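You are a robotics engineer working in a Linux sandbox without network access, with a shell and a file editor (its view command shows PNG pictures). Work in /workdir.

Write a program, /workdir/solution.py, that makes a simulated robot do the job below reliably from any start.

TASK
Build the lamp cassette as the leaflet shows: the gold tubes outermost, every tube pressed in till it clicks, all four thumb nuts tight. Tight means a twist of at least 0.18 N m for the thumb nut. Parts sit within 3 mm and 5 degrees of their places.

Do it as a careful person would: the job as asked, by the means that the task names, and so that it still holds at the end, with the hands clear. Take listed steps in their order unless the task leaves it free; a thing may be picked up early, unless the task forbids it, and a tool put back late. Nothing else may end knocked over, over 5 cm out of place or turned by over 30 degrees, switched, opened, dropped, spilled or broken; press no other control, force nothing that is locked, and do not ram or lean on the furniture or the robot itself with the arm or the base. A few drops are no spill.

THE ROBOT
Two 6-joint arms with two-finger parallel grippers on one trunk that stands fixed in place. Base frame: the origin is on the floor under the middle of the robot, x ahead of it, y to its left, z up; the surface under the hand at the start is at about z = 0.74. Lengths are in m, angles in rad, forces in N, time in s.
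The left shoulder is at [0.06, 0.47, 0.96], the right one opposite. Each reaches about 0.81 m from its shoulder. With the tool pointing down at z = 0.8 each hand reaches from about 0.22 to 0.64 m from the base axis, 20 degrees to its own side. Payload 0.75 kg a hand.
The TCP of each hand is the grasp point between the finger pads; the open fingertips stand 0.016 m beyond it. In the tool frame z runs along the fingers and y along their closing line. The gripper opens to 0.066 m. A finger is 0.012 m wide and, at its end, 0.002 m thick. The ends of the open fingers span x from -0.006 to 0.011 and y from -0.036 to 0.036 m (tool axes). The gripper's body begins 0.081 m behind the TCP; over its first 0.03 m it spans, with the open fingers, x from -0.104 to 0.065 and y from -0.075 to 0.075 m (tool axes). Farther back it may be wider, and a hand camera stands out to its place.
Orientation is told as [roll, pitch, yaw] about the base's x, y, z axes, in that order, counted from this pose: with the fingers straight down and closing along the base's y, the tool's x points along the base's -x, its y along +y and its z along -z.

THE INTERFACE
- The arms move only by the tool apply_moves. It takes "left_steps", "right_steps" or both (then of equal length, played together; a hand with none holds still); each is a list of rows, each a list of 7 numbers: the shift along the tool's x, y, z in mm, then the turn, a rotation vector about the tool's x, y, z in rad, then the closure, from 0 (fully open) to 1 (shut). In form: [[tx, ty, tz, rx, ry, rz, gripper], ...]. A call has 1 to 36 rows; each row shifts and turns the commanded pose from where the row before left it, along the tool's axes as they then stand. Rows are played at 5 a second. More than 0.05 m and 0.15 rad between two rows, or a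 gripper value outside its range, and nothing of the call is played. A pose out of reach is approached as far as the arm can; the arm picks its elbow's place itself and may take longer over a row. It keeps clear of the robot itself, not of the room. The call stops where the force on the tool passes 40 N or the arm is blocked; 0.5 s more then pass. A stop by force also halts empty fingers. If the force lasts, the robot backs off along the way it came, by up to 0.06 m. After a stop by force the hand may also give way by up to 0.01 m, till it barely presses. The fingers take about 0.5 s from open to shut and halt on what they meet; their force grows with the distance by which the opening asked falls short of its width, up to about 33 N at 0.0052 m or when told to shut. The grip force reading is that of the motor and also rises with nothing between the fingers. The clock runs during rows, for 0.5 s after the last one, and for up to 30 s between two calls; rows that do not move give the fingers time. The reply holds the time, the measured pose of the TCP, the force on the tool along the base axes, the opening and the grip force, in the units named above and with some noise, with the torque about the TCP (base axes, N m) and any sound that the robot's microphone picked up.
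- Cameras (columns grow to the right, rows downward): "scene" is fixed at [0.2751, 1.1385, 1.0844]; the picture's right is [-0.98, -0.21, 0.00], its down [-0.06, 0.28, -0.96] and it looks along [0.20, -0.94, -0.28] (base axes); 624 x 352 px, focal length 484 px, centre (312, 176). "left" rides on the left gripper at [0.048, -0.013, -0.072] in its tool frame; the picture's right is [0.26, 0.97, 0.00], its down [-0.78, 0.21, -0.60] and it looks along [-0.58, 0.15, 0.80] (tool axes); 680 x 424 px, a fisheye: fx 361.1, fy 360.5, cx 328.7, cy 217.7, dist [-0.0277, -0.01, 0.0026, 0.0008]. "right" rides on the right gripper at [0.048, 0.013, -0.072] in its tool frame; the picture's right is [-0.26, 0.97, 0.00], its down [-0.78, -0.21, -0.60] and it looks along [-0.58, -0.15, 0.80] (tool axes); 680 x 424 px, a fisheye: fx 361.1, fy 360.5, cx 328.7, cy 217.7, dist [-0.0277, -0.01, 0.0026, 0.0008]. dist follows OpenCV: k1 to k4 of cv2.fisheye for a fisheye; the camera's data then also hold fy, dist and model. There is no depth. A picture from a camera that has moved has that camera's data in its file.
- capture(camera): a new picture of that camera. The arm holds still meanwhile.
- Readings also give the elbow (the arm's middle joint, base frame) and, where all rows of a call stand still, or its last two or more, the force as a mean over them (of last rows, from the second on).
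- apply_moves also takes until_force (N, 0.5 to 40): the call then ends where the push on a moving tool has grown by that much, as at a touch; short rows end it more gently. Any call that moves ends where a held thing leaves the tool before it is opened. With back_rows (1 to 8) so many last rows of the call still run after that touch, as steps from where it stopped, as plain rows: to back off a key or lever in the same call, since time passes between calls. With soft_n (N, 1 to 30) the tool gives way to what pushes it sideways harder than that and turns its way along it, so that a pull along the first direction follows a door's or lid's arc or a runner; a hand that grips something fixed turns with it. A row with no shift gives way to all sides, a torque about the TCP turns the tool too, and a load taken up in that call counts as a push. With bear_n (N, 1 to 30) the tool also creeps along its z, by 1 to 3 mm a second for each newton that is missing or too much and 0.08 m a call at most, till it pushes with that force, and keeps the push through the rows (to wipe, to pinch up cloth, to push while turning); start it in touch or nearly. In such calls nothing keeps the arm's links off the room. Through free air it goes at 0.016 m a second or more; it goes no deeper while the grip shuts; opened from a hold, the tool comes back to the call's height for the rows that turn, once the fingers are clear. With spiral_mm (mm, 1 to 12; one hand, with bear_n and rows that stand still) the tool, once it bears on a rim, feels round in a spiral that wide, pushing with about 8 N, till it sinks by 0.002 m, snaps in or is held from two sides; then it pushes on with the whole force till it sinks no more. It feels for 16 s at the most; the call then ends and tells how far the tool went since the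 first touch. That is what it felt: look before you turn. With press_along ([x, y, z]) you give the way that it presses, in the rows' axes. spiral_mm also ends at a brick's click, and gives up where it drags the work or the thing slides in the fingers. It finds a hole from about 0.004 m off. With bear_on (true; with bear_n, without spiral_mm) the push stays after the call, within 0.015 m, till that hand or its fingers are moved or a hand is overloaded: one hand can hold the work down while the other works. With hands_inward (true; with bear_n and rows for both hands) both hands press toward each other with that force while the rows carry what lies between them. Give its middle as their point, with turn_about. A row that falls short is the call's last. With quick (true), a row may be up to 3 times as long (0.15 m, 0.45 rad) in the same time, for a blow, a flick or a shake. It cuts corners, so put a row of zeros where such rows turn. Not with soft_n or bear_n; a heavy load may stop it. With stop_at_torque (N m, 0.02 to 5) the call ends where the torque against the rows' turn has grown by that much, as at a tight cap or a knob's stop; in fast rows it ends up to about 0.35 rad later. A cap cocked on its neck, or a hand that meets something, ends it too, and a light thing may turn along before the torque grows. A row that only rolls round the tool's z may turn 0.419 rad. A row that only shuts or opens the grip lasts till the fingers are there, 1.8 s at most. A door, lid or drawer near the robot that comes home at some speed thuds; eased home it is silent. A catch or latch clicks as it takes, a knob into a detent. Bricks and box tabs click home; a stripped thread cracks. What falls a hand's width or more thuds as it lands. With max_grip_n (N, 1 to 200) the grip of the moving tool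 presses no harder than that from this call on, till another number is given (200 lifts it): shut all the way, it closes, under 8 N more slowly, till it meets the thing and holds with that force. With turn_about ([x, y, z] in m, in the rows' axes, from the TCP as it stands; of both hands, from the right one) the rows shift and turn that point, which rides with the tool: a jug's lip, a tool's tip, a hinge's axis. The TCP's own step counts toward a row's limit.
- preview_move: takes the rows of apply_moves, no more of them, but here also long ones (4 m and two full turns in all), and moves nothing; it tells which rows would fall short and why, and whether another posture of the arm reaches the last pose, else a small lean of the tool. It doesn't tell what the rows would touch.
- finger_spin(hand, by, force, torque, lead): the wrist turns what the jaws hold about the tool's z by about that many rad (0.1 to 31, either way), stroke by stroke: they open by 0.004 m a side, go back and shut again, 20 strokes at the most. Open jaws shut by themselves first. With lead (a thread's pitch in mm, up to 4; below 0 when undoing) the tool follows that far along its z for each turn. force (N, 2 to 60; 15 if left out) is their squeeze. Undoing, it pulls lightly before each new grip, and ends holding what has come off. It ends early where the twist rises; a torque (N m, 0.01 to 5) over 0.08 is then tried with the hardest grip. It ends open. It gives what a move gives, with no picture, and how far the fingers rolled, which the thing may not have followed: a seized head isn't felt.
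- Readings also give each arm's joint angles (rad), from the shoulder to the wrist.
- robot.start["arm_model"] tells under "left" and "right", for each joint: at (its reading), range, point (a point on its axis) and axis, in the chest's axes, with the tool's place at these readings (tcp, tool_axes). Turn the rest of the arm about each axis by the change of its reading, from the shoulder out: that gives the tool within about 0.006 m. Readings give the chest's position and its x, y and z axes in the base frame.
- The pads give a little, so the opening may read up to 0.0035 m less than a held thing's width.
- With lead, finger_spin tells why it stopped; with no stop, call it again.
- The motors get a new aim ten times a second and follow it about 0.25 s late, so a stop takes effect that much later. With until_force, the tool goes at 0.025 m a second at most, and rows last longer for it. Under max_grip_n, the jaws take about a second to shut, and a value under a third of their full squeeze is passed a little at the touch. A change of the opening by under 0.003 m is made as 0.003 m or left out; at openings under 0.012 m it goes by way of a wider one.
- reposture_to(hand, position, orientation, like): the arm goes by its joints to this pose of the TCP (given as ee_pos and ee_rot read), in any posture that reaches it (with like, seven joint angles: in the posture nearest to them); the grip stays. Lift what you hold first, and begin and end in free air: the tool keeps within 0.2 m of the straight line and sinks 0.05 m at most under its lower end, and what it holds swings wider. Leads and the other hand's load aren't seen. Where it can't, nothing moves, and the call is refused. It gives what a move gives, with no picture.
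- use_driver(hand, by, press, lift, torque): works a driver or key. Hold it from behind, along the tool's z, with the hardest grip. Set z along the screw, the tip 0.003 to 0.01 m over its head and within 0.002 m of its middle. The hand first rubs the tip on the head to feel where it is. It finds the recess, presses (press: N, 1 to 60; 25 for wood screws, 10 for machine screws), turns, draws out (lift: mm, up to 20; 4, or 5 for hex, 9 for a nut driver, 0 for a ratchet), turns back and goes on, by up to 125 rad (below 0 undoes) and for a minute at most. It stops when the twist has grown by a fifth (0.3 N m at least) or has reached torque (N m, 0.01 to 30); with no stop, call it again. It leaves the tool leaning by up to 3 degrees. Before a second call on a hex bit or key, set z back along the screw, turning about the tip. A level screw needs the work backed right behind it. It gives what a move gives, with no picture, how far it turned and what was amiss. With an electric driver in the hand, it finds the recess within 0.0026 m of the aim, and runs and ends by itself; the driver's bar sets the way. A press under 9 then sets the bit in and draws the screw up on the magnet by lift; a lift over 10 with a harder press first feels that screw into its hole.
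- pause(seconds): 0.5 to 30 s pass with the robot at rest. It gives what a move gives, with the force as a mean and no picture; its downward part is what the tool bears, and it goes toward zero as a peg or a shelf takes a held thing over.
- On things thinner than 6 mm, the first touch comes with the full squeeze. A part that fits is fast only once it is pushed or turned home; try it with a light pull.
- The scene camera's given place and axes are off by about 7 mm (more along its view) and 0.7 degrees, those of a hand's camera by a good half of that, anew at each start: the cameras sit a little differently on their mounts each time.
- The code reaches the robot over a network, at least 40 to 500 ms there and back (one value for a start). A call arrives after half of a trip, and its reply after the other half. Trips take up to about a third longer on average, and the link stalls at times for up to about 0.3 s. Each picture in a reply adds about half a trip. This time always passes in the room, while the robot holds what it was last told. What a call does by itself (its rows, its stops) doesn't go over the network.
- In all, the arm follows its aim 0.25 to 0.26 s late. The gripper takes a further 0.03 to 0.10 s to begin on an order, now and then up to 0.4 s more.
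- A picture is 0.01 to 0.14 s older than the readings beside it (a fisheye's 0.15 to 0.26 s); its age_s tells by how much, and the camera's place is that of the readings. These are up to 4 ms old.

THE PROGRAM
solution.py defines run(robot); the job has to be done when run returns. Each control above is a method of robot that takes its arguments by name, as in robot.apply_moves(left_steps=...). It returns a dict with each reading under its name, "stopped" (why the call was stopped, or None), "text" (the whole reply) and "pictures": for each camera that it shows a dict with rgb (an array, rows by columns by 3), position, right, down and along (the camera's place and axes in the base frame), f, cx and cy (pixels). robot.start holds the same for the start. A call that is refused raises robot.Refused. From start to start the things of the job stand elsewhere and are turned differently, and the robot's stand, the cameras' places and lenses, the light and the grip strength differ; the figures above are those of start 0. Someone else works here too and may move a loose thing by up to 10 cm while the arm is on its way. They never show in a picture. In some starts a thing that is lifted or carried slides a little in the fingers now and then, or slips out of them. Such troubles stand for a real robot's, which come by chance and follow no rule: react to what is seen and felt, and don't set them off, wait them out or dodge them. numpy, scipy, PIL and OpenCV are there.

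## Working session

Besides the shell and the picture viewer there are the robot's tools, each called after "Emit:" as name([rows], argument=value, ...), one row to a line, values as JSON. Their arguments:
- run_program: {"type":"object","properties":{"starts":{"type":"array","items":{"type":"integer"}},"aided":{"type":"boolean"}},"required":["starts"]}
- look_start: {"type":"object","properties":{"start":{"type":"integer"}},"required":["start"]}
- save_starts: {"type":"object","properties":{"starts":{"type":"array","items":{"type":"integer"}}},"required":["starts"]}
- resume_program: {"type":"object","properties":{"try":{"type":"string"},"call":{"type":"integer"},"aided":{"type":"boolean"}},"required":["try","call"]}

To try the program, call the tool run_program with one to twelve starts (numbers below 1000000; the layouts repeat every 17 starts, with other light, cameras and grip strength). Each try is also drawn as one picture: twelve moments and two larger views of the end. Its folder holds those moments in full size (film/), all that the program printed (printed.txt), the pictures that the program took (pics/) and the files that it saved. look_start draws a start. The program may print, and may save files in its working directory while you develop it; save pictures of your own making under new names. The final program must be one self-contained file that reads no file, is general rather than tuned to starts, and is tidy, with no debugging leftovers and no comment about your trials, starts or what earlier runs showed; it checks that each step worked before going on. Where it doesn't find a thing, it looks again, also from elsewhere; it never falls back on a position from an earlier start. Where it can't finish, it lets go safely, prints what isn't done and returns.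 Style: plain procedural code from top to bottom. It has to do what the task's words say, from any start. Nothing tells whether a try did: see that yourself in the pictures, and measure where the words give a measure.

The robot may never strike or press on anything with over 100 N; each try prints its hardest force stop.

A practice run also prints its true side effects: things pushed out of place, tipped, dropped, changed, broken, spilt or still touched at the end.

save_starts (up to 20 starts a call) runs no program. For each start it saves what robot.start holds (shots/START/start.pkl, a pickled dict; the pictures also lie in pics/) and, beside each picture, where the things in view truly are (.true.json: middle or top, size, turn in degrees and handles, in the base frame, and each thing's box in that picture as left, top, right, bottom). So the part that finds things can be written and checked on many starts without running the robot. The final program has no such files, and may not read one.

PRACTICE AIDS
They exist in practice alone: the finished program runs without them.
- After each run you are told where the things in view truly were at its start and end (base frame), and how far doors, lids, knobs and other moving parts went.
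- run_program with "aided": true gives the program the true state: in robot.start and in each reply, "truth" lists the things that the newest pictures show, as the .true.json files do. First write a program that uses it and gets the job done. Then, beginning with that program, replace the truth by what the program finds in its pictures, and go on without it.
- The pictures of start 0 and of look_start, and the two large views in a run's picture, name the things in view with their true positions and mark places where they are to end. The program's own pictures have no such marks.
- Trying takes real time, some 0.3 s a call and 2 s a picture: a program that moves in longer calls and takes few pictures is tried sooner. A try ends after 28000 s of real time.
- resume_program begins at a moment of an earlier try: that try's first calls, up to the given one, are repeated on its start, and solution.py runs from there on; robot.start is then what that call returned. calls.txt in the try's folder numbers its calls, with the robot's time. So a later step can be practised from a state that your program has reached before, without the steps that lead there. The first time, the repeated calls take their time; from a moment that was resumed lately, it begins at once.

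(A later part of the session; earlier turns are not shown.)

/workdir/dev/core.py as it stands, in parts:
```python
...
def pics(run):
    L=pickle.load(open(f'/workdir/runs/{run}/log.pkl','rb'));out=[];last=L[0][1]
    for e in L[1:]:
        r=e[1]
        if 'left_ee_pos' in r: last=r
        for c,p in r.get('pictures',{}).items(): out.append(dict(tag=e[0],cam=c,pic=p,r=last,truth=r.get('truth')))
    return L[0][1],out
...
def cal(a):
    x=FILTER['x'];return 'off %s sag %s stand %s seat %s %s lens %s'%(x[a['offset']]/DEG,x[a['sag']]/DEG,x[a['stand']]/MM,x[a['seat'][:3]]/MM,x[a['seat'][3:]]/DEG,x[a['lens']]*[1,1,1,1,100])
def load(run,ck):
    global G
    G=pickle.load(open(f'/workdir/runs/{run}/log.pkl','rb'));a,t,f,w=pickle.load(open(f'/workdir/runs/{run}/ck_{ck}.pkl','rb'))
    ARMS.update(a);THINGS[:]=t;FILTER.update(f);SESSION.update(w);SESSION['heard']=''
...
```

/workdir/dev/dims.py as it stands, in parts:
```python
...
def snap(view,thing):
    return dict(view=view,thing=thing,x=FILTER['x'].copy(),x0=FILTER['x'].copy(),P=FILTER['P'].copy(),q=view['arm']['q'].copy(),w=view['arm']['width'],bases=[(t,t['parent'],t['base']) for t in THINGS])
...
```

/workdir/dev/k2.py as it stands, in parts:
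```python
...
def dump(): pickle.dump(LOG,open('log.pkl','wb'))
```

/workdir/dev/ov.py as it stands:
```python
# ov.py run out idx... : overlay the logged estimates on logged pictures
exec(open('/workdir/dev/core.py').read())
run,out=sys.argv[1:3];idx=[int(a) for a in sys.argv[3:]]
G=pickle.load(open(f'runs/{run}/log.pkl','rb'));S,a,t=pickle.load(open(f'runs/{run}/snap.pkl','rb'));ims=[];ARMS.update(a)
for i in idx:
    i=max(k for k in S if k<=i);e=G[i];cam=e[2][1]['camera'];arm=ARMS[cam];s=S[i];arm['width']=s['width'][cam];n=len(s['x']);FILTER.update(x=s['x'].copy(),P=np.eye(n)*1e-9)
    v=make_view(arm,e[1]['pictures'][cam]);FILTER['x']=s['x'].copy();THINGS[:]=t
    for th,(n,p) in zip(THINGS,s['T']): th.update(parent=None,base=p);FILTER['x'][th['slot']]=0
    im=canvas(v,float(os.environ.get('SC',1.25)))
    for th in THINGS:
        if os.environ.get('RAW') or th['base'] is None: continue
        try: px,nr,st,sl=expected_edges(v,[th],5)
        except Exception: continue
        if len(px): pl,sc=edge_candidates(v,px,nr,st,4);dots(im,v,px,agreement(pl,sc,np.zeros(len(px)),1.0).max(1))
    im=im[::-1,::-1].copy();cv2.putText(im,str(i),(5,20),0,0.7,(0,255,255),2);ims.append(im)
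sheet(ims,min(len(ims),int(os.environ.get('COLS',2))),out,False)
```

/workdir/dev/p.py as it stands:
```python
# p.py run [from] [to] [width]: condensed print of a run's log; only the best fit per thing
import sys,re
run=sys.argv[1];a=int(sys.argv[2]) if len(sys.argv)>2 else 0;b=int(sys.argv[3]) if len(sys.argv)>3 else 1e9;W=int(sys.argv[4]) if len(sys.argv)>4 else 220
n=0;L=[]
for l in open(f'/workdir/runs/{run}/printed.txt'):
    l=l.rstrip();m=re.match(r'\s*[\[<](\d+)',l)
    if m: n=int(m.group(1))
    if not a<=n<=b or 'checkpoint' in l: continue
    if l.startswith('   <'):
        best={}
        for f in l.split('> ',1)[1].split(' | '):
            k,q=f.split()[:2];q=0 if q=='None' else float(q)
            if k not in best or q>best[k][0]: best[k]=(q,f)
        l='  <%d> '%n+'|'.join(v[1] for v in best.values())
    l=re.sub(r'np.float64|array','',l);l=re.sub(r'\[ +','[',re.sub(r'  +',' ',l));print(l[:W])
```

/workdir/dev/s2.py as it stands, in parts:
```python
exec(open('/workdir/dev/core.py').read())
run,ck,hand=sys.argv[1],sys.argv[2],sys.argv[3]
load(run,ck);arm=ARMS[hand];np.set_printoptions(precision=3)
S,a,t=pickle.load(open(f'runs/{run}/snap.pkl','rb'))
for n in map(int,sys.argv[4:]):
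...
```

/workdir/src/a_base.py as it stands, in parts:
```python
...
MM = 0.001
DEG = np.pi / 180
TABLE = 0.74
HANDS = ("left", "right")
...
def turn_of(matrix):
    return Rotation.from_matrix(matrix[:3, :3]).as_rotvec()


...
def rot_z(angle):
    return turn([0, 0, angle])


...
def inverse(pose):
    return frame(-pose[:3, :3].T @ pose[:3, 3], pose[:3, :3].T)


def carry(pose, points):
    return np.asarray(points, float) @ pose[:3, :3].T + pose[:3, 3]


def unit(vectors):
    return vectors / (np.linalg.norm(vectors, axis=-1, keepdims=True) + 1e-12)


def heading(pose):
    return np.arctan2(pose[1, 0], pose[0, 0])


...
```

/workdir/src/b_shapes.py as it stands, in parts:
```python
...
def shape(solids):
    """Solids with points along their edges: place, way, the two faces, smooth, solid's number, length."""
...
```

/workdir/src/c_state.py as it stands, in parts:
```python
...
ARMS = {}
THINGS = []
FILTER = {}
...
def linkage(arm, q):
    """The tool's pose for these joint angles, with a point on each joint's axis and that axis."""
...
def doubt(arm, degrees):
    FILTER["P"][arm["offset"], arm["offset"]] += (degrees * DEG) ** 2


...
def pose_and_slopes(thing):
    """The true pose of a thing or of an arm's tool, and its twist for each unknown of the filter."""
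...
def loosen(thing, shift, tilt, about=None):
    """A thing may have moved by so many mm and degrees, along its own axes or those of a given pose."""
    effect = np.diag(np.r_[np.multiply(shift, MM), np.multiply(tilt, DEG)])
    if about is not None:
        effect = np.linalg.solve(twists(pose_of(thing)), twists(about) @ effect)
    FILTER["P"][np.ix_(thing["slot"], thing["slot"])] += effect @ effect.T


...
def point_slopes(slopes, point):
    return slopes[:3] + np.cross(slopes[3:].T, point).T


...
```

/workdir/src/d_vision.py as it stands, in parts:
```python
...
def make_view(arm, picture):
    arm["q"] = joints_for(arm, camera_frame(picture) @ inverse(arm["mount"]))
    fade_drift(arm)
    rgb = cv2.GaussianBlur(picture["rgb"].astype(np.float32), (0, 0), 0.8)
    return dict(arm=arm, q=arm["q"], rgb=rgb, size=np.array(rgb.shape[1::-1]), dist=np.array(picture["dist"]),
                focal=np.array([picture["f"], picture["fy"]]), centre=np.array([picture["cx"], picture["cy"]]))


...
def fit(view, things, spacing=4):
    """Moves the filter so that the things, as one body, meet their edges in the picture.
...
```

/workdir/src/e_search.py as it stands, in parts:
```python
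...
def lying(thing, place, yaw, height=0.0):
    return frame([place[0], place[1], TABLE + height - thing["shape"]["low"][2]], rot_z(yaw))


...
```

```bash
cd /workdir && SC=1.2 python3 dev/ov.py 040_start116 v/a.png 579 126 535 498
```

```text
(no output)
```

View /workdir/v/a.png

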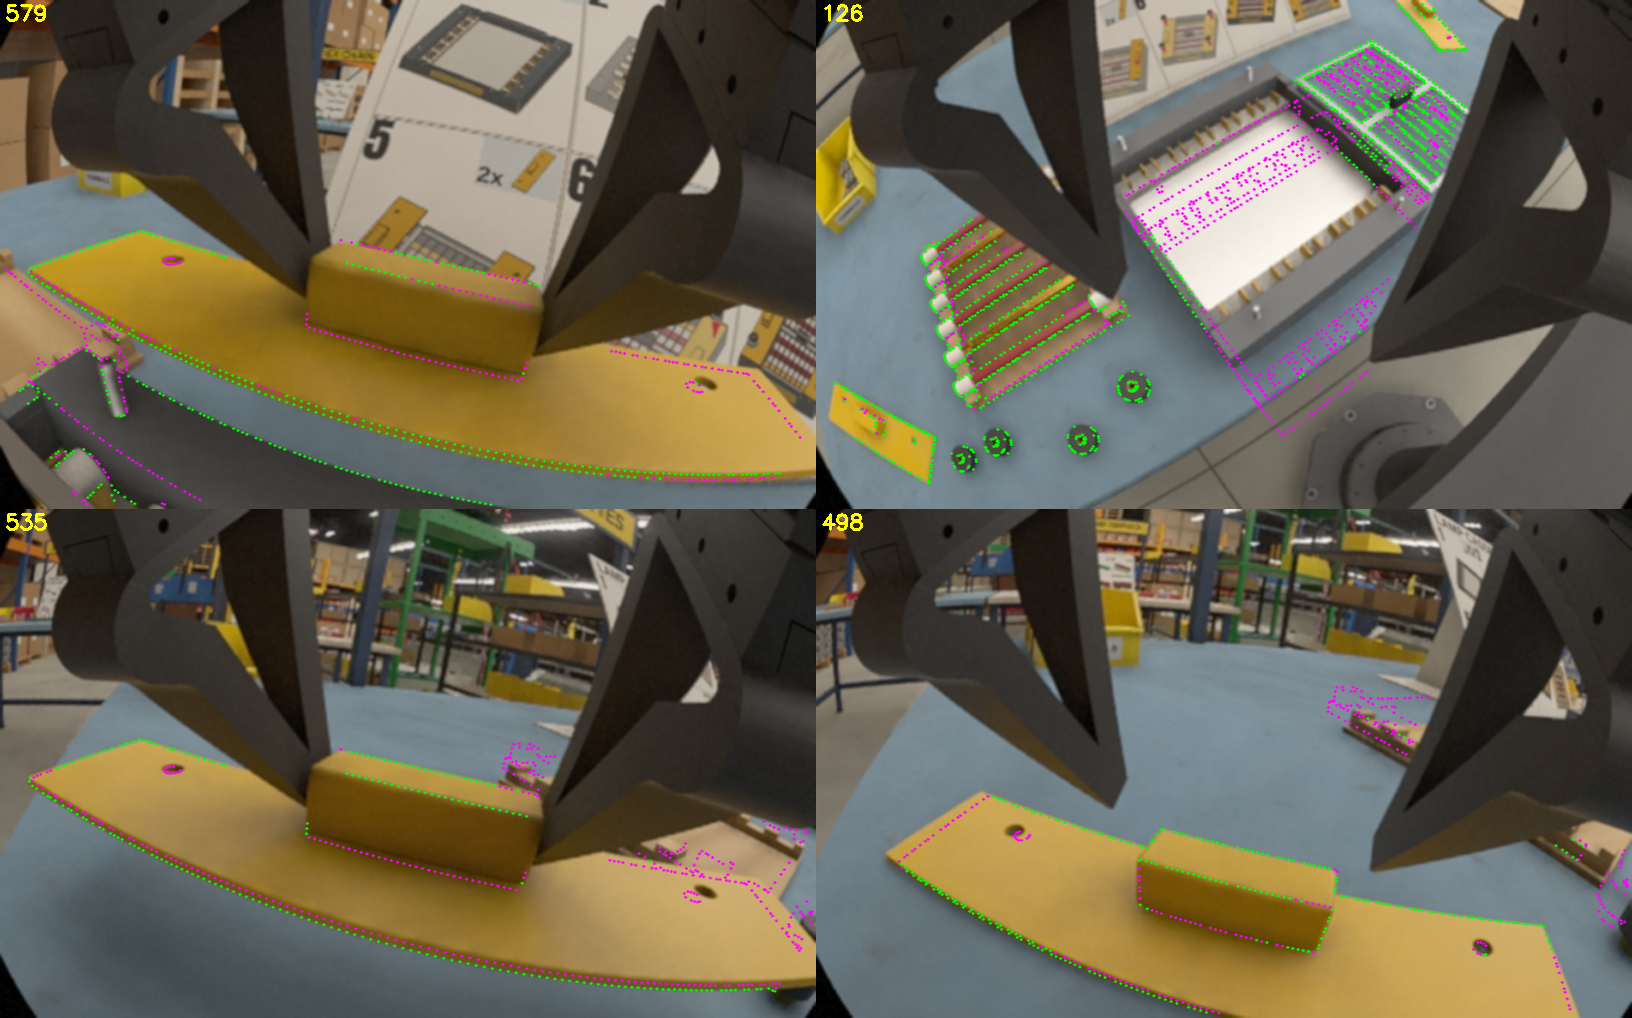

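```bash
cd /workdir && cat > dev/c1.py <<'EOF'
exec(open('/workdir/dev/core.py').read())
run,hand=sys.argv[1:3]
S,a,t=pickle.load(open(f'runs/{run}/snap.pkl','rb'));G=pickle.load(open(f'runs/{run}/log.pkl','rb'));np.set_printoptions(precision=1)
ks=[k for k in sorted(S) if G[k][2] and G[k][2][1].get('camera')==hand]
want=list(map(int,sys.argv[3:]))
for k in (ks[::max(1,len(ks)//14)] if not want else [max(j for j in ks if j<=w) for w in want]):
    FILTER['x']=S[k]['x'];print(k,cal(a[hand]).replace('  ',' '))
EOF
python3 dev/c1.py 040_start116 left 20 100 118 126 137 200 300 400 410 420 430 470 489 494 498 517 523 535 579; python3 dev/p.py 040_start116 406 436 200
```

```text
19 off [ 1.5 -0.7 0.5 0.9 -0.1 2.8] sag [ 0. -0. -0.] stand [-0.2 0.1 -0.1] seat [ 0.9 2.8 -5.7] [-0.3 0.1 -0.3] lens [ 1.8 -0.1 0.9 -2.9 -0.3]
99 off [-1.6 0.1 0.  0.5 -0.6 2.9] sag [0.3 0. 0.1] stand [-0.9 -0.6 -2.3] seat [ 0.9 2.8 -5.2] [-0.3 0.1 -0.3] lens [-0.6 -0.6 0.7 -3.3 -0.1]
118 off [-1.5 0.2 -0.3 0.5 -0.3 2.8] sag [0.4 0.2 0.2] stand [-2.3 0. -2.2] seat [ 0.8 3. -5.5] [-0.3 0.1 -0.3] lens [ 0.4 -0.7 0.5 -3. -0.2]
126 off [-1.5 0.3 -0.2 0.8 -0.3 2.9] sag [0.4 0.2 0.2] stand [-2.5 0.2 -2.4] seat [ 0.8 3.1 -5.6] [-0.2 0.2 -0.3] lens [ 0.8 -0.7 0.6 -2.8 -0.2]
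137 off [-1.2 -0.1 0.2 1. -0.9 3. ] sag [0.2 0. 0.4] stand [-2.4 -0.1 -2.8] seat [ 0.7 3.2 -5.5] [-0.2 0.3 -0.3] lens [ 0.8 -0.5 0.9 -2.6 -0.3]
200 off [-0.9 -0.3 0.4 1. -1.3 2.8] sag [-0.3 0.4 0.8] stand [-2.6 -0.7 -2.5] seat [ 0.7 3.3 -5.8] [-0.2 0.4 -0.3] lens [ 2.1 -0.6 1.4 -2.6 -0.7]
300 off [-1. -0.4 0.5 1. -1.1 2.7] sag [-0.4 0.6 0.8] stand [-2.3 -0.7 -1.8] seat [ 0.6 3.4 -5.8] [-0.2 0.4 -0.4] lens [ 2.1 -1.3 1. -1.9 -0.6]
394 off [-0.9 0.1 -0.2 1.2 -0.8 3.1] sag [-0.2 0.4 0.8] stand [-2.5 -0.5 -0.7] seat [ 0.5 3.5 -5.7] [-0.1 0.4 -0.4] lens [ 1.7 -1.6 1.1 -2.1 -0.4]
406 off [-0.9 0.1 -0.2 1.2 -0.8 3.1] sag [-0.2 0.3 0.8] stand [-2.5 -0.5 -0.7] seat [ 0.5 3.5 -5.7] [-0.1 0.4 -0.4] lens [ 1.7 -1.6 1.1 -2. -0.4]
406 off [-0.9 0.1 -0.2 1.2 -0.8 3.1] sag [-0.2 0.3 0.8] stand [-2.5 -0.5 -0.7] seat [ 0.5 3.5 -5.7] [-0.1 0.4 -0.4] lens [ 1.7 -1.6 1.1 -2. -0.4]
406 off [-0.9 0.1 -0.2 1.2 -0.8 3.1] sag [-0.2 0.3 0.8] stand [-2.5 -0.5 -0.7] seat [ 0.5 3.5 -5.7] [-0.1 0.4 -0.4] lens [ 1.7 -1.6 1.1 -2. -0.4]
459 off [-0.6 -0.2 1.  1.2 -1.6 3. ] sag [0.2 0.3 0.5] stand [-3.2 0.7 0.1] seat [ 0.5 3.6 -5.5] [-0.2 0.3 -0.4] lens [ 0.8 -2.  0.7 -1.3 -0.2]
459 off [-0.6 -0.2 1.  1.2 -1.6 3. ] sag [0.2 0.3 0.5] stand [-3.2 0.7 0.1] seat [ 0.5 3.6 -5.5] [-0.2 0.3 -0.4] lens [ 0.8 -2.  0.7 -1.3 -0.2]
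494 off [-0.5 -0.9 1.7 3.5 -1.8 2.7] sag [0.3 0.1 0.4] stand [-2.9 0.9 0.8] seat [ 0.6 3.7 -5.3] [-0.3 0.3 -0.4] lens [ 0.4 -2.  0.6 -0.5 -0.2]
498 off [-0.4 -1.6 2.2 5. -2.6 2.4] sag [0.3 0.1 0.3] stand [-2.7 0.8 1.2] seat [ 0.6 3.7 -5.2] [-0.3 0.3 -0.4] lens [ 0.4 -2.  0.6 -0.2 -0.2]
517 off [-0.6 -1.6 2.7 3.6 -4.1 1.2] sag [0.3 0. 0.3] stand [-2.2 0.7 2. ] seat [ 0.6 3.8 -5.1] [-0.4 0.2 -0.3] lens [-0.1 -2.1 0.4 0.5 -0.2]
523 off [-0.7 -2.2 3.6 3.2 -4.8 1.1] sag [ 0.3 -0.2 0. ] stand [-2.1 0.7 2.2] seat [ 0.6 3.8 -5.1] [-0.4 0.2 -0.3] lens [-0.1 -2.1 0.3 0.8 -0.2]
535 off [-0.7 -2.2 3.6 3.2 -4.8 1.1] sag [ 0.3 -0.2 -0. ] stand [-2.1 0.7 2.1] seat [ 0.7 3.8 -5.1] [-0.5 0.2 -0.3] lens [-0.1 -2.1 0.2 1. -0.2]
579 off [-1. -1.9 3.9 3. -5.  0.8] sag [-0. -0.8 -0. ] stand [-1.3 -0.5 2.3] seat [ 0.7 3.8 -5.1] [-0.5 0.2 -0.3] lens [ 0. -2.1 0.2 1. -0.2]
 <406> housing0 0.88 [-0.5 0.1 -0.2]|gold15 0.98 [-0.2 0.2 -0. ]
[406 t=624] place gold15 True (([0.19, 0.15, 0.01, 0. , -0. ]), ([0.465, 0.172, 0.768], 3.0, 33))
[406 t=624] ===== install ['guard', 'housing0']
[406 t=624] plan_part cost 14.2 right guard2 lean 15 width 11 shift [-0. -0.15 -0. ]
 <411> finger 0.97 [-0. 0. 0.]|guard2 0.31 [11.7 -4.2 -6.6]
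[411 t=637] forget guard2
[411 t=637] take guard2 False width 24.8 in hand
 <414> guard2 0.96 [2.5 -1.2 -4. ]
[414 t=645] plan_part cost 14.2 right guard2 lean 15 width 11 shift [-0. -0.15 -0. ]
 <418> finger 0.99 [0. 0. 0.]|guard2 0.94 [-2.7 4.6 -1.2]
 <422> finger 1.00 [0. 0. 0.]|guard2 0.91 [0.1 0.5 -0.5]
 <428> guard2 0.87 [0.7 -0.1 -0.8]
[428 t=666] take guard2 True width 11.6 in hand [0.1 0.19 -1.4 0.83 -0.4 0.19]
 <433> housing0 0.80 [-5.3 -7.6 1.1]
```

```bash
cd /workdir && python3 dev/p.py 040_start106 388 760 200 | grep -v "^ <.*finger" | cut -c1-190 | head -130
```

```text
 <388> housing0 0.90 [-8.3 -1. -3.9]|cradle1 0.67 [2.3 -0.4 0.2]|cover3 0.99 [-0.5 2.1 -0.7]|cover5 0.99 [0.1 0.1 -0.2]|nut7 1.00 [-0.5 -0. -0.1]
[388 t=481] shove [-0.09 -0. -0. ] -> (([401.4 , 79.98]), (82.78663818283471)) true ([0.408, 0.071, 0.771], 82.0, 0)
 <393> guard2 0.75 [0.3 -0. -0.1]|housing0 0.87 [-0.6 5.8 0.2]
[393 t=493] inspect_seat True err [-3.75 -5.45 46.03 -1.25 1.33 -0.06]
 <397> guard2 0.83 [0.1 0.1 -0.3]|housing0 0.85 [-0. 0.1 -0.1]
[397 t=496] inspect_seat True err [-0.33 -1.08 34.01 -0.44 0.66 0.22]
 <403> guard2 0.89 [0.1 -0. -0.1]|housing0 0.82 [-1.1 0.5 0.9]
[403 t=502] inspect_seat True err [-1.28 -1.48 14.42 -0.27 0.4 -0. ]
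 <407> guard2 0.89 [0. -0. -0.1]|housing0 0.81 [0.1 -0.1 0.2]
[407 t=506] inspect_seat True err [-0.07 -1.15 13.33 -0.08 0.16 0.15]
[413 t=511] sink from err [-0.81 0.09 8.6 0.11 -0.12 -0.13] dz [-2.1 -2.3 -2.9 -3.8] dxy [0.5 0.5 0.6] to err [0.21 0.61 4.78 0.17 -0.39 -0.37]
[420 t=517] sink from err [-0.39 0.04 9.5 0.13 0.09 0.01] dz [-3. -4. -4.7 -4.6 -4.6] dxy [0.5 0.5 0.6] to err [0.72 0.62 4.88 0.18 -0.28 -0.3 ]
[426 t=522] sink from err [0.77 -0.49 9. -0. -0.01 -0.27] dz [-2. -3.2 -3.4 -4.2] dxy [0.7 0.7 0.8] to err [1.5 0.69 4.77 0.1 -0.28 -0.48]
[433 t=528] sink from err [-0.22 0.76 9.19 -0.19 0.11 0.1 ] dz [-1.5 -3.7 -3.9 -4.5 -4.5] dxy [0.1 0.1 0.1] to err [1.12 0.47 4.67 -0.05 -0.38 -0.37]
[437 t=532] sink from err [0.98 -2. 14.45 -0.62 -0.51 0.28] dz [-0. 0.3] dxy [0.5 0.7] to err [1.76 -2.25 14.76 -0.54 -0.79 0.05]
[441 t=536] sink from err [2.26 0.15 11.24 0.33 -0.43 -0.05] dz [-0.1 -0.2] dxy [0.4 0.6] to err [2.92 -0.05 11.05 0.27 -0.65 -0.09]
[445 t=539] sink from err [-2.13 0.66 10.99 -0.01 0.11 -0.22] dz [-0. 0.2] dxy [0.5 1.4] to err [-0.63 0.37 11.2 0.02 -0.23 -0.54]
[445 t=539] place guard2 False (([-0.63, 0.37, 11.2 , 0.02, -0.23]), ([0.409, 0.074, 0.804], -98.0, 0))
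 <449> guard2 0.77 [3.8 0.2 5.3]|housing0 0.87 [0.8 -0.4 -0.8]
[449 t=543] inspect_seat True err [2.65 0.25 43.35 0.08 -1.78 -0.08]
 <453> guard2 0.82 [0. -0. 0.]|housing0 0.81 [-0. 0. 0.1]
[453 t=546] inspect_seat True err [1.34 0.08 33.18 0.13 0.07 -0.25]
 <457> guard2 0.88 [0.1 -0. -0.1]|housing0 0.82 [0.5 0.4 -0.4]
[457 t=550] inspect_seat True err [1.12 -1.42 13.71 0.18 0.21 0.03]
 <461> guard2 0.88 [0. -0. -0.]|housing0 0.83 [-0. 0.2 -0.1]
[461 t=553] inspect_seat True err [0.16 -0.93 14.03 0.04 -0.04 0.1 ]
[467 t=559] sink from err [0.34 0.3 9.12 -0.06 -0.07 -0.1 ] dz [-2.6 -2.8 -3.4 -3.8] dxy [0.9 0.5 0.5] to err [0.85 0.55 5.31 0.29 -0.35 -0.53]
[473 t=564] sink from err [-0.33 0.65 8.81 -0.01 0.04 0.05] dz [-2.4 -3.2 -3.9 -4.2] dxy [0.4 0.3 0.7] to err [0.57 0.67 4.6 0.25 -0.13 -0.33]
[480 t=570] sink from err [-0.71 -0.58 9.44 0.16 -0.14 0.01] dz [-3.5 -3.8 -4.9 -5. -5.1] dxy [0.7 0.7 1.3] to err [0.81 0.49 4.33 0.12 -0.62 -0.15]
[485 t=575] sink from err [-1.94 0.78 6.08 0.31 0.59 -0.23] dz [-0.9 -1.1 -1.5] dxy [0.8 1.2 1.7] to err [-0.19 0.61 4.57 0.21 0.43 -0.48]
[491 t=580] sink from err [0.49 0.76 9.92 -0.24 -0.07 0.11] dz [-1.3 -2.1 -2.8 -4. ] dxy [0.4 0.6 0.7] to err [1.75 0.89 5.92 -0.05 -0.56 -0.27]
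[497 t=586] sink from err [0. -1.36 8.82 -0.04 0.19 0.15] dz [-1.8 -4.2 -4.3 -4.1] dxy [1. 1.8 1.9] to err [0.97 0.59 4.7 0.27 0.03 -0.14]
[503 t=591] sink from err [1.3 0.82 8.82 -0.25 -0.18 0.1 ] dz [-1.4 -2.3 -2.8 -4. ] dxy [0.1 0.1 0.6] to err [2. 0.93 4.8 -0.09 -0.45 -0.3 ]
[503 t=591] place guard2 False (([2. , 0.93, 4.8 , -0.09, -0.45]), ([0.408, 0.073, 0.805], -98.0, 0))
 <507> guard2 0.76 [-0.5 0. 0.4]|housing0 0.85 [-0.3 -0.1 0.4]
[507 t=594] inspect_seat True err [0.86 -0.5 52.22 0.22 -1.66 0.15]
 <511> guard2 0.82 [0. 0. 0.2]|housing0 0.84 [-0. 0. 0.]
[511 t=598] inspect_seat True err [0.91 -0.16 34.93 -0.09 0.04 0.21]
 <517> guard2 0.88 [0. -0. -0.]|housing0 0.84 [0.3 0.2 -0.2]
[517 t=604] inspect_seat True err [0.92 -1.16 14.15 -0.04 -0.22 -0.05]
 <521> guard2 0.88 [0. -0. 0.]|housing0 0.83 [0. -0. 0.2]
[521 t=607] inspect_seat True err [1.09 -1.26 14.52 -0.25 -0.09 0.05]
[527 t=613] sink from err [-0.38 -0.32 9.17 0.03 -0.16 -0.27] dz [-2. -2.2 -2.5 -3. ] dxy [0.6 1.1 1.5] to err [0.98 0.94 6.16 0.16 -0.32 -0.47]
[533 t=618] sink from err [1.03 0.83 9.35 -0.13 0.12 0.09] dz [-2.6 -2.7 -3. -3.5] dxy [0.2 0.2 0.7] to err [2.41 0.79 5.85 0.03 -0.32 -0.45]
[540 t=624] sink from err [-1.37 -0.59 9.55 -0.28 0.14 -0.09] dz [-2.8 -4. -4.4 -4.8 -4.8] dxy [1.1 1.6 1.6] to err [0.11 0.55 4.77 0.09 -0.37 -0.29]
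[546 t=629] sink from err [0.62 -0.83 8.69 0.27 -0.07 -0.02] dz [-2.7 -3.3 -3.5 -4. ] dxy [1.1 1.3 1.6] to err [1.83 0.25 4.69 0.38 -0.34 -0.01]
[552 t=634] sink from err [-0.1 1.62 9.25 -0.19 0.08 0.09] dz [-1.9 -3.2 -3.7 -4.4] dxy [0.2 0.3 0.4] to err [0.68 1.26 4.85 -0.13 -0.3 -0.28]
[559 t=640] sink from err [-0.58 -0.76 9.3 0.21 -0.17 0.1 ] dz [-2.2 -3.6 -4. -4.6 -4.6] dxy [0.3 1.1 1.3] to err [0.92 0.31 4.69 0.08 -0.54 -0.01]
[565 t=646] sink from err [0.82 0.18 7.46 0.19 0.06 -0.2 ] dz [-1.9 -2.2 -2.3 -2.5] dxy [0.4 0.6 0.6] to err [1.92 0.65 4.93 0.05 0.07 -0.31]
[565 t=646] place guard2 False (([1.92, 0.65, 4.93, 0.05, 0.07]), ([0.409, 0.074, 0.805], -98.0, 0))
 <569> guard2 0.77 [-0.5 0. 0.3]|housing0 0.86 [-0. 0.1 0.2]
[569 t=649] inspect_seat True err [0.78 -0.77 52.32 -0.35 -1.97 0.15]
 <573> guard2 0.85 [0. 0. 0.1]|housing0 0.85 [0.1 -0.2 -0.3]
[573 t=652] inspect_seat True err [-0.01 0.73 32.57 0.65 0.54 -0.01]
 <577> guard2 0.89 [0. -0. -0.]|housing0 0.85 [0.2 0.2 -0.1]
[577 t=656] inspect_seat True err [1.51 -0.6 15.37 -0.01 -0.08 -0.06]
 <581> guard2 0.89 [0. -0. 0.]|housing0 0.85 [0.9 -0.1 -0.7]
[581 t=659] inspect_seat True err [1.32 -1.54 15.15 0.07 -0.34 -0.28]
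[588 t=666] sink from err [0.07 -0.13 9.45 -0.25 -0.01 0.09] dz [-2.3 -2.8 -4.5 -4.9 -5.5] dxy [0.4 0.2 0.4] to err [-0.14 0.23 3.94 -0.07 -0. -0.04]
[595 t=672] sink from err [-0.34 -0.34 9.05 -0.19 0.1 0.07] dz [-2.7 -2.9 -5. -5. -5. ] dxy [0.5 0.4 1.1] to err [-0.18 0.77 4.05 0.02 -0.01 0.25]
[602 t=678] sink from err [1.57 -0.43 9.26 -0.05 -0.02 0.12] dz [-3.7 -4. -4. -4.6 -4.4] dxy [1.2 1.2 1. ] to err [2.81 0.95 4.89 0.24 -0.53 -0.11]
[609 t=684] sink from err [-1.5 0.7 8.84 -0.15 0.11 0.03] dz [-1.6 -4.1 -4.3 -5.4 -6.4] dxy [0.5 0.7 0.7] to err [-0.9 1.37 2.43 -0.04 -0.11 -0.15]
 <611> guard2 0.94 [-0.1 0. 0.1]|housing0 0.79 [-0.8 0. 0.7]
[611 t=685] inspect_seat True err [-1.12 0.4 2.39 0.08 -0.22 -0.14]
 <615> housing0 0.83 [-1.1 0.4 -1.1]|guard2 0.94 [0.1 -0.1 -0.5]
[615 t=690] place guard2 True (([-0.26, -0.1 , 0.29, -0. , -0. ]), ([0.407, 0.072, 0.793], -98.0, 0))
[615 t=690] ===== install ['cover', 'studs4']
[615 t=690] plan_part cost 0.1 left cover3 lean -0 width 52 shift None
 <630> cover3 0.66 [-1.4 0.1 -0.7]
[630 t=715] take cover3 True width 51.4 in hand [-0.8 -0.07 -0.31 -0.45 -0.56 -0.01]
 <634> cover3 0.68 [0.2 -0.2 -0.9]|housing0 0.86 [-2.5 -4.1 -3.3]|studs4 0.38 [-0.3 -0.2 0.2]
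[634 t=724] inspect_seat True err [-9.47 -3.86 58.02 -0.6 -0.88 -0.19]
 <638> cover3 0.71 [0. 0. -0.]|housing0 0.86 [0.1 -0.3 0.1]|studs4 0.37 [-0.3 0.1 0.2]
[638 t=728] inspect_seat True err [-12.16 -0.28 43.66 0.33 -0.45 -0.4 ]
 <642> cover3 0.76 [0.2 -0.1 -0.5]|housing0 0.83 [-0.4 0.2 0.3]|studs4 None [0. 0. 0.]
[642 t=731] inspect_seat True err [-0.23 -0.59 24.45 0.32 -0.28 -0.05]
 <644> cover3 0.76 [0.1 -0. -0.3]|housing0 0.83 [-0.1 0. 0.1]|studs4 None [0. 0. 0.]
[644 t=732] inspect_seat True err [-0.04 -0.23 24.31 0.36 -0.53 0. ]
[657 t=744] sink from err [0.11 0.47 18.13 -0.27 -0.03 0.04] dz [-2.1 -3.3 -6.2 -8. -10.2 -12.7 -14.9 -17.4 -19.5 -20.3 -20.4] dxy [0.3 0.5 0.6] to err [0.49 -0.07 -2.22 -0.14 0.11 0.21]
 <659> cover3 0.75 [0.3 -0.2 -0.5]|housing0 0.82 [-0.2 0. 0. ]|studs4 0.53 [0.1 1. 0.3]
[659 t=744] inspect_seat True err [-0.12 0.54 -1.28 0.29 -0.28 0.54]
 <663> housing0 0.86 [0.2 -0.2 -0.1]|cover3 0.89 [0.1 -0.4 0.6]
[663 t=750] place cover3 True (([0.19, 0.17, -0.05, -0. , 0. ]), ([0.42, 0.168, 0.795], 83.0, 0))
[663 t=750] ===== install ['cover', 'studs6']
[663 t=750] plan_part cost 1.1 right cover5 lean 5 width 52 shift None
[676 t=772] settle False miss 3.11
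[676 t=772] take cover5 False width 65.4 in hand
[676 t=772] plan_part cost 1.1 right cover5 lean 5 width 52 shift None
[688 t=783] forget cover5
[688 t=783] take cover5 False width 65.4 in hand
 <691> cover5 1.00 [1.1 1.3 -0.9]
[691 t=792] plan_part cost 1.1 right cover5 lean 5 width 52 shift None
 <705> cover5 0.64 [-1.8 -0.1 -0.5]
[705 t=814] take cover5 True width 51.4 in hand [-2. -0.1 -0.29 -0.03 -0.55 -0.02]
 [706 t=818 apply_moves] heard: thud | stopped in row 9 (right hand): the held thing left the tool; the commanded pose is now the measured one
[708 t=819] forget cover5
[708 t=819] inspect_seat False
[708 t=819] place cover5 False False
 <711> cover5 1.00 [1.1 1.1 -4.1]
[711 t=824] plan_part cost 0.6 right cover5 lean 5 width 52 shift None
 <725> cover5 0.66 [-2.3 -0.2 -0.2]
[725 t=845] take cover5 True width 51.4 in hand [-2.52 0. -0.37 0.53 -0.4 -0.12]
 <729> cover5 0.68 [0.6 0. -0.3]|housing0 0.68 [-1.9 -10.5 -2.9]|studs6 0.58 [1.4 0.2 -0.2]
[729 t=851] inspect_seat True err [-9.13 -8.92 56.02 -1.12 -0.08 0.15]
 <733> cover5 0.66 [-0.2 0.1 -0.1]|housing0 0.70 [0.3 -0. -0.2]|studs6 0.54 [0.1 -0. -0. ]
[733 t=858] inspect_seat True err [-10.62 -0.54 42.12 -0.5 -0.14 0.15]
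 <737> cover5 0.65 [0.1 0. -0.1]|housing0 0.72 [0.2 -0.1 -0.1]|studs6 None [0. 0. 0.]
[737 t=862] inspect_seat True err [-0.25 1.03 24.72 0.18 0.08 -0.18]
 <739> cover5 0.65 [0. 0. -0.1]|housing0 0.72 [-0. 0. -0.]|studs6 None [0. 0. 0.]
[739 t=863] inspect_seat True err [-0.11 0.82 24.37 0.16 -0.07 -0.17]
[752 t=874] sink from err [-0.23 -0.06 18.7 0.27 0.07 0.23] dz [-4.1 -4.3 -5.8 -8.2 -10.8 -13.1 -15.4 -17.8 -20.6 -21.1 -21.6] dxy [0.8 0.7 0.5] to err [-0.76 -0.43 -2.87 0.3 0.05 0.18]
 <754> cover5 0.62 [0. -0. -0.1]|housing0 0.72 [0.5 0.4 -0.2]|studs6 0.27 [0.3 -0.1 -0.1]
[754 t=875] inspect_seat True err [-0.88 1.07 -2.27 0.31 0.21 0.09]
 <758> housing0 0.76 [-0.9 -0.8 0.6]|cover5 0.91 [-0.2 1.1 0.3]
[758 t=880] place cover5 True (([0. , -0.27, -0.01, -0. , -0. ]), ([0.396, -0.025, 0.795], -98.0, 0))
[758 t=880] ===== install ['nut', 'studs4']
[758 t=880] plan_part cost 0.0 left nut10 lean -0 width 25 shift None
```

```bash
cd /workdir && cat > dev/b1.py <<'EOF'
# estimated minus true place of the held part relative to the housing, in the camera-facing frame (ahead, left, up), at pictures near the seat
exec(open('/workdir/dev/core.py').read())
import re
np.set_printoptions(precision=1)
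CEN=dict(guard=(0,0,12.5),cover=(0,0,10),nut=(0,0,9),ruby=(0,0,0),gold=(0,0,0))
for run in sys.argv[1:]:
    S,a,t=pickle.load(open(f'runs/{run}/snap.pkl','rb'));G=pickle.load(open(f'runs/{run}/log.pkl','rb'))
    L=open(f'runs/{run}/printed.txt').read().split('\n');out={}
    for i,l in enumerate(L):
        m=re.match(r'\[(\d+) t=\d+\] inspect_seat True err \[(.*)\]',l)
        if not m: continue
        k=int(m.group(1));e=np.array(m.group(2).split(),float)
        nm=re.match(r'\s*<\d+> ([a-z]+)(\d+)',L[i-1])
        if not nm or k not in S or e[2]>30 or np.hypot(*e[:2])>5 or nm.group(1) not in CEN: continue
        name,idx=nm.group(1),int(nm.group(2));T=G[k][1].get('truth') or []
        P=S[k]['T'][idx][1];H=S[k]['T'][0][1];p=carry(P,np.array(CEN[name])*MM)
        th=[x for x in T if 'housing' in x['name']];tp=[x for x in T if name in x['name']]
        if not th or not tp: continue
        tp=min(tp,key=lambda x:np.linalg.norm(np.array(x['centre'])-p));th=th[0]
        pic=list(G[k][1]['pictures'].values())[0];al=np.array(pic['along']);y=np.arctan2(al[1],al[0])
        d=((p-carry(H,[0,0,0.031]))-(np.array(tp['centre'])-th['centre']))/MM
        out.setdefault((name,idx),[]).append(np.r_[rot_z(-y)@d])
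    print(run,' | '.join('%s%d %s'%(k[0][0:2],k[1],np.median(v,0)) for k,v in out.items() if k[0] in ('guard','cover')))
EOF
python3 dev/b1.py $(cd runs; ls -d 040*) | sed 's/  */ /g'
python3 - <<'EOF'
import pickle,numpy as np
G=pickle.load(open('/workdir/runs/040_start116/log.pkl','rb'));last={}
for i,e in enumerate(G):
    for t in e[1].get('truth') or []:
        if 'cover' in t['name'] and t['centre'][1]>0.3:
            k=(tuple(t['centre']),t['yaw'],t['tilt'])
            if k!=last.get(0): print(i,k);last[0]=k
for i in (492,496,515): print(G[i][1].get('left_joint angles'),G[i][1].get('left_ft_force'),G[i][1].get('left_torque'))
EOF
```

```text
040_start103 gu2 [ 0.2 -0.6 0.8] | co3 [ 1.7 2.8 -0.3] | co5 [-1. 2.1 -0.3]
040_start105 gu2 [-0.9 0.1 0.5] | co3 [-0. -0.9 0.3] | co5 [-1. -1.2 -2. ]
040_start106 gu2 [-1.9 -1.1 0.8] | co3 [ 0.5 0.7 -0.5] | co5 [-1.6 -1.5 -1.1]
040_start112 gu2 [2.2 0.1 0.4] | co3 [-1.1 1.1 0.1] | co5 [ 0.2 -0.1 -2.1]
040_start113 gu2 [0.2 0.8 0.6] | co3 [-0.4 0.8 2.4] | co5 [-1. -1.2 -1.4]
040_start114 gu2 [ 0.4 -0.8 0.5] | co3 [-0.2 0.4 -1. ] | co5 [-0.1 0.4 -0.4]
040_start116 gu2 [0.1 0.2 0.3]
040_start117 gu2 [0.3 0.6 0.3] | co3 [-3.3 -1.5 4.9] | co5 [-0.6 0.4 -1.2]
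0 ((0.483, 0.611, 0.75), -40.0, 0)
500 ((0.484, 0.612, 0.75), -40.0, 0)
504 ((0.485, 0.612, 0.75), -40.0, 0)
506 ((0.486, 0.612, 0.75), -40.0, 0)
507 ((0.486, 0.613, 0.75), -40.0, 0)
508 ((0.484, 0.611, 0.75), -41.0, 0)
527 ((0.485, 0.611, 0.75), -41.0, 0)
530 ((0.485, 0.612, 0.75), -41.0, 0)
531 ((0.486, 0.612, 0.75), -41.0, 0)
533 ((0.482, 0.611, 0.795), -42.0, 1)
534 ((0.482, 0.61, 0.795), -42.0, 1)
536 ((0.29, 0.462, 1.02), -4.0, 52)
537 ((0.29, 0.462, 1.022), -4.0, 51)
539 ((0.291, 0.461, 1.023), -4.0, 51)
543 ((0.291, 0.461, 1.024), -4.0, 51)
544 ((0.291, 0.461, 1.025), -4.0, 51)
545 ((0.29, 0.461, 1.025), -4.0, 51)
552 ((0.29, 0.461, 1.026), -4.0, 51)
553 ((0.29, 0.46, 1.026), -4.0, 51)
554 ((0.29, 0.461, 1.026), -4.0, 51)
562 ((0.29, 0.46, 1.027), -4.0, 51)
563 ((0.29, 0.461, 1.026), -4.0, 51)
565 ((0.29, 0.461, 1.027), -4.0, 51)
586 ((0.289, 0.462, 1.025), -3.0, 51)
587 ((0.289, 0.463, 1.026), -4.0, 50)
588 ((0.29, 0.463, 1.027), -4.0, 50)
590 ((0.29, 0.463, 1.028), -4.0, 50)
593 ((0.29, 0.463, 1.029), -4.0, 50)
602 ((0.29, 0.463, 1.03), -4.0, 50)
611 ((0.289, 0.463, 1.03), -4.0, 50)
614 ((0.289, 0.463, 1.031), -4.0, 50)
626 ((0.289, 0.463, 1.031), -4.0, 49)
645 ((0.289, 0.463, 1.032), -4.0, 49)
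663 ((0.4, 0.679, 0.779), -9.0, 9)
664 ((0.402, 0.675, 0.759), 1.0, 4)
665 ((0.401, 0.675, 0.758), 1.0, 4)
666 ((0.401, 0.674, 0.758), 1.0, 4)
667 ((0.4, 0.674, 0.756), 1.0, 4)
668 ((0.4, 0.674, 0.755), 1.0, 4)
669 ((0.399, 0.673, 0.753), 1.0, 4)
670 ((0.399, 0.673, 0.752), 2.0, 4)
671 ((0.4, 0.673, 0.751), 2.0, 3)
672 ((0.4, 0.673, 0.75), 2.0, 1)
673 ((0.4, 0.672, 0.75), 2.0, 0)
[-0.529, 0.456, 0.0, 1.838, 0.742, 0.812, -1.684] [2.6, 1.8, 4.5] [-0.24, 0.21, -0.24]
[-0.552, 0.559, 0.0, 1.862, 0.883, 0.752, -1.866] [3.5, 1.3, 4.6] [-0.27, 0.13, -0.25]
[-0.595, 0.504, 0.0, 1.833, 0.885, 0.862, -1.873] [2.4, 1.3, 3.9] [-0.21, 0.13, -0.28]
```

```bash
cd /workdir && nproc && cat > dev/k1.py <<'EOF'
# per-picture joint errors against the true places
exec(open('/workdir/dev/core.py').read())
run=sys.argv[1]
S,a,t=pickle.load(open(f'runs/{run}/snap.pkl','rb'));G=pickle.load(open(f'runs/{run}/log.pkl','rb'));ARMS.update(a);THINGS[:]=t
ks=sorted(S);xf=S[ks[len(ks)*2//3]]['x'];out=[]
for k in ks:
    if not G[k][2] or 'camera' not in G[k][2][1]: continue
    hand=G[k][2][1]['camera'];arm=ARMS[hand];s=S[k];n=len(s['x']);T=G[k][1].get('truth') or []
    x=s['x'].copy()
    for key in ('seat','lens'): x[arm[key]]=xf[arm[key]]
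    FILTER.update(x=x,P=np.eye(n)*1e-14);arm['width']=s['width'][hand]
    v=make_view(arm,G[k][1]['pictures'][hand]);FILTER.update(x=x.copy(),P=np.eye(n)*1e-14)
    for th,(nm,p) in zip(THINGS,s['T']): th.update(parent=None,base=p);FILTER['x'][th['slot']]=0
    used=[]
    for th in THINGS:
        if th['base'] is None or th['name'] not in ('housing','cradle','cover','guard'): continue
        if th['base'][2,3]>TABLE+0.004: continue
        c=carry(th['base'],(th['shape']['low']+th['shape']['high'])/2)
        tt=[q for q in T if th['name'] in q['name'] and np.linalg.norm((np.array(q['centre'])-c)[:2])<0.03 and q['centre'][2]<0.775]
        if not tt: continue
        yaw=tt[0]['yaw']*DEG;yaw+=np.round((heading(th['base'])-yaw)/np.pi)*np.pi
        new=lying(th,tt[0]['centre'],yaw)
        if th['name'] in('housing','cradle'):
            D=new@inverse(th['base'])
            for o in THINGS:
                if o is not th and o['base'] is not None and o['base'][2,3]>TABLE+0.01 and o['base'][2,3]<TABLE+0.056 and np.abs(carry(inverse(th['base']),o['base'][:3,3]))[:2].max()<0.12: o['base']=D@o['base']
        th['base']=new;loosen(th,(0.3,0.3,0.1),(0.02,0.02,0.3));used.append(th)
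    if not used: continue
    x0=FILTER['x'].copy()
    # free hand pose: stand (3) + offsets
    doubt(arm,1.0);FILTER['P'][arm['stand'],arm['stand']]+=(2*MM)**2
    qs=[fit(v,[th]) for th in used];qs=[fit(v,[th]) for th in used if True]
    if max([q or 0 for q in qs])<0.72: continue
    p,sl=pose_and_slopes(arm);sl=np.vstack([point_slopes(sl,p[:3,3]),sl[3:]])
    out.append(dict(k=k,hand=hand,q=v['q'],pose=p,cov=sl@FILTER['P']@sl.T,qs=qs,load=s['width'][hand]))
pickle.dump((out,ARMS),open(f'd/k1_{run}.pkl','wb'));print(run,len(out))
EOF
for r in $(cd runs; ls -d 040*); do echo $r; done | OMP_NUM_THREADS=1 xargs -P 4 -n1 python3 dev/k1.py
```

```text
2
040_start105 90
040_start112 86
040_start106 73
040_start103 104
040_start116 101
040_start113 124
040_start117 123
040_start114 109
```

```bash
cd /workdir && cat > dev/k2.py <<'EOF'
exec(open('/workdir/dev/core.py').read())
D=[]
for f in sorted(glob.glob('d/k1_*.pkl')):
    out,A=pickle.load(open(f,'rb'))
    for h in HANDS: D.append((f[6:-4],h,A[h],[o for o in out if o['hand']==h]))
def feats(arm,q,kind):
    tool,points,axes=linkage(arm,q);J=np.vstack([np.cross(axes,tool[:3,3]-points).T,axes.T])
    com=carry(tool,[0.015,0,-0.12]);lev=np.cross(axes,com-points)[:,2];levt=np.cross(axes,tool[:3,3]-points)[:,2]
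    cols=[J[:,i]*3*DEG for i in range(6)]+[np.eye(6)[i]*3*MM for i in range(3)];names=['o%d'%i for i in range(6)]+['sx','sy','sz']
    def add(n,c): cols.append(c);names.append(n)
    if 's' in kind:
        for i in (1,2,4): add('sag%d'%i,J[:,i]*levt[i]*0.02)
    if 'w' in kind:
        for i in (3,4,5): add('w%d'%i,J[:,i]*lev[i]/0.04*2*DEG)
    if 'b' in kind:
        for i in (3,4,5): add('b%d'%i,J[:,i]*np.tanh(lev[i]/0.004)*1*DEG)
    if 'g' in kind:
        for i in range(6): add('g%d'%i,J[:,i]*q[i]*0.02)
    if 'm' in kind:
        for i in (0,1): add('m%d'%i,np.r_[0,0,0,tool[:3,i]]*1.5*DEG);
        for i in (0,1): add('t%d'%i,np.r_[tool[:3,i],0,0,0]*3*MM);
    if 'x' in kind:
        for i in range(1,6):
            c=unit(np.cross(axes[i-1],axes[i])) if i!=2 else unit(points[2]-points[1]);add('x%d'%i,np.r_[np.cross(c,tool[:3,3]-points[i]),c]*1*DEG)
    return tool,np.array(cols).T,names
for kind in sys.argv[1:]:
    R=[];C=[];far=[]
    for run,h,arm,O in D:
        if len(O)<15: continue
        As=[];bs=[];Ws=[]
        for o in O:
            tool,F,names=feats(arm,o['q'],kind);b=np.r_[(o['pose']-tool)[:3,3],turn_of(o['pose'][:3,:3]@tool[:3,:3].T)]
            W=np.linalg.inv(np.linalg.cholesky(o['cov']+np.diag([1*MM]*3+[0.2*DEG]*3)**2));As.append(F);bs.append(b);Ws.append(W)
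        w=np.ones(len(O))
        for _ in range(4):
            A=np.vstack([k*W@F for k,W,F in zip(w,Ws,As)]);b=np.concatenate([k*W@b for k,W,b in zip(w,Ws,bs)])
            c=np.linalg.solve(A.T@A+np.eye(A.shape[1]),A.T@b)
            w=np.array([1/np.sqrt(1+((W@(bb-F@c))**2).mean()/4) for W,F,bb in zip(Ws,As,bs)])
        r=np.array([bb-F@c for F,bb in zip(As,bs)]);R.append(r);C.append(c);far+=[abs(o['q'][3])>0.5 for o in O]
    R=np.vstack(R)/([MM]*3+[DEG]*3);C=np.array(C);far=np.array(far)
    print(kind,'rms',np.sqrt((R**2).mean(0)),'far',far.sum(),np.sqrt((R[far]**2).mean(0)))
    print('   ',' '.join('%s %.2f/%.2f'%(n,m,s) for n,m,s in zip(names,C.mean(0),C.std(0))))
EOF
python3 dev/k2.py - s sw sb sg sm sx swb swbg swbgmx
```

```text
- rms [3.68 4.91 4.57 0.68 0.73 0.5 ] far 35 [5.86 8.24 4.27 0.76 1.22 0.82]
    o0 -0.12/0.27 o1 0.06/0.09 o2 -0.02/0.20 o3 0.24/0.81 o4 0.05/0.41 o5 -0.07/0.86 sx -0.08/1.49 sy 0.46/0.72 sz -0.04/0.74
s rms [3.68 4.81 4.55 0.68 0.71 0.5 ] far 35 [6.15 7.58 4.35 0.77 1.25 0.8 ]
    o0 -0.12/0.27 o1 0.24/0.17 o2 -0.18/0.18 o3 0.24/0.80 o4 0.02/0.41 o5 -0.07/0.86 sx -0.27/1.39 sy 0.47/0.75 sz 0.24/0.85 sag1 0.68/0.66 sag2 -1.13/1.27 sag4 1.53/1.12
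sw rms [3.62 4.78 4.46 0.66 0.65 0.51] far 35 [6.25 7.79 4.14 0.74 1.17 0.76]
    o0 -0.13/0.26 o1 0.19/0.15 o2 -0.14/0.17 o3 0.23/0.83 o4 -0.14/0.40 o5 -0.08/0.87 sx -0.20/1.35 sy 0.40/0.66 sz 0.69/0.87 sag1 0.40/0.63 sag2 -1.61/1.46 sag4 -0.99/0.85 w3 0.31/0.43 w4 0.39/0.12 w5 -0.21/0.75
sb rms [3.61 4.78 4.48 0.66 0.68 0.51] far 35 [6.47 7.93 4.14 0.82 1.23 0.72]
    o0 -0.13/0.27 o1 0.20/0.16 o2 -0.18/0.20 o3 0.23/0.82 o4 -0.06/0.37 o5 -0.09/0.87 sx -0.18/1.38 sy 0.48/0.70 sz 0.44/0.84 sag1 0.51/0.70 sag2 -1.63/1.49 sag4 0.34/1.19 b3 0.19/0.28 b4 0.27/0.16 b5 -0.11/0.44
sg rms [3.59 4.72 4.53 0.67 0.69 0.46] far 35 [5.61 7.27 4.37 0.71 1.18 0.6 ]
    o0 -0.09/0.24 o1 0.09/0.14 o2 -0.05/0.24 o3 0.25/0.80 o4 -0.25/0.34 o5 -0.06/0.87 sx -0.05/1.37 sy 0.37/0.74 sz 0.53/0.96 sag1 -0.31/0.67 sag2 -0.51/0.88 sag4 0.31/0.86 g0 0.16/0.21 g1 -0.19/0.28 g2 0.05/0.30 g3 -0.45/1.09 g4 0.42/0.27 g5 -0.06/0.09
sm rms [3.41 4.33 4.54 0.6  0.64 0.48] far 35 [5.45 6.86 4.86 0.45 1.05 0.63]
    o0 -0.10/0.25 o1 0.26/0.13 o2 -0.08/0.16 o3 0.21/0.79 o4 -0.12/0.40 o5 -0.04/0.89 sx -0.08/1.21 sy 0.13/0.71 sz 0.50/0.90 sag1 0.72/0.48 sag2 -0.49/0.87 sag4 0.42/0.83 m0 -0.04/0.07 m1 0.33/0.17 t0 0.95/0.34 t1 0.00/0.23
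sx rms [3.67 4.66 4.55 0.64 0.7  0.49] far 35 [6.27 7.44 4.48 0.72 1.21 0.76]
    o0 -0.13/0.28 o1 0.23/0.15 o2 -0.17/0.19 o3 0.21/0.78 o4 0.03/0.40 o5 -0.04/0.89 sx -0.09/1.47 sy 0.40/0.85 sz 0.19/0.77 sag1 0.65/0.68 sag2 -1.04/1.26 sag4 1.69/1.01 x1 0.04/0.23 x2 0.04/0.19 x3 -0.04/0.61 x4 0.03/0.71 x5 -0.05/0.32
swb rms [3.56 4.73 4.45 0.64 0.65 0.51] far 35 [6.25 7.86 4.16 0.74 1.18 0.72]
    o0 -0.13/0.26 o1 0.18/0.15 o2 -0.12/0.18 o3 0.23/0.82 o4 -0.13/0.40 o5 -0.08/0.87 sx -0.12/1.38 sy 0.43/0.65 sz 0.69/0.87 sag1 0.40/0.64 sag2 -1.57/1.47 sag4 -0.92/0.77 w3 0.44/0.78 w4 0.33/0.31 w5 -0.04/0.10 b3 -0.04/0.53 b4 0.02/0.33 b5 -0.20/0.47
swbg rms [3.45 4.54 4.45 0.61 0.64 0.49] far 35 [5.65 7.24 4.49 0.6  1.13 0.86]
    o0 -0.10/0.25 o1 0.09/0.12 o2 -0.02/0.26 o3 0.22/0.83 o4 0.01/0.37 o5 -0.07/0.87 sx -0.06/1.32 sy 0.26/0.70 sz 0.30/0.77 sag1 -0.08/0.61 sag2 -1.27/1.11 sag4 -0.80/0.71 w3 0.80/0.60 w4 0.50/0.38 w5 0.01/0.08 b3 0.02/0.31 b4 -0.07/0.36 b5 -0.01/0.43 g0 0.10/0.16 g1 -0.19/0.27 g2 -0.13/0.30 g3 -1.87/0.57 g4 -0.24/0.45 g5 -0.18/0.11
swbgmx rms [3.36 4.29 4.46 0.57 0.62 0.45] far 35 [5.39 6.96 4.76 0.48 1.05 0.53]
    o0 -0.07/0.27 o1 0.19/0.13 o2 0.02/0.30 o3 0.23/0.79 o4 -0.05/0.39 o5 -0.01/0.88 sx 0.09/1.17 sy -0.06/0.62 sz 0.41/0.80 sag1 0.29/0.59 sag2 -0.37/0.62 sag4 0.08/0.31 w3 0.18/0.47 w4 0.12/0.34 w5 0.01/0.08 b3 -0.04/0.27 b4 -0.02/0.22 b5 0.04/0.41 g0 0.07/0.09 g1 -0.17/0.25 g2 -0.12/0.25 g3 -0.22/0.68 g4 -0.18/0.41 g5 -0.05/0.12 m0 -0.03/0.07 m1 0.30/0.19 t0 0.95/0.36 t1 -0.07/0.31 x1 0.15/0.30 x2 -0.05/0.22 x3 0.03/0.34 x4 0.14/0.46 x5 -0.05/0.37
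```

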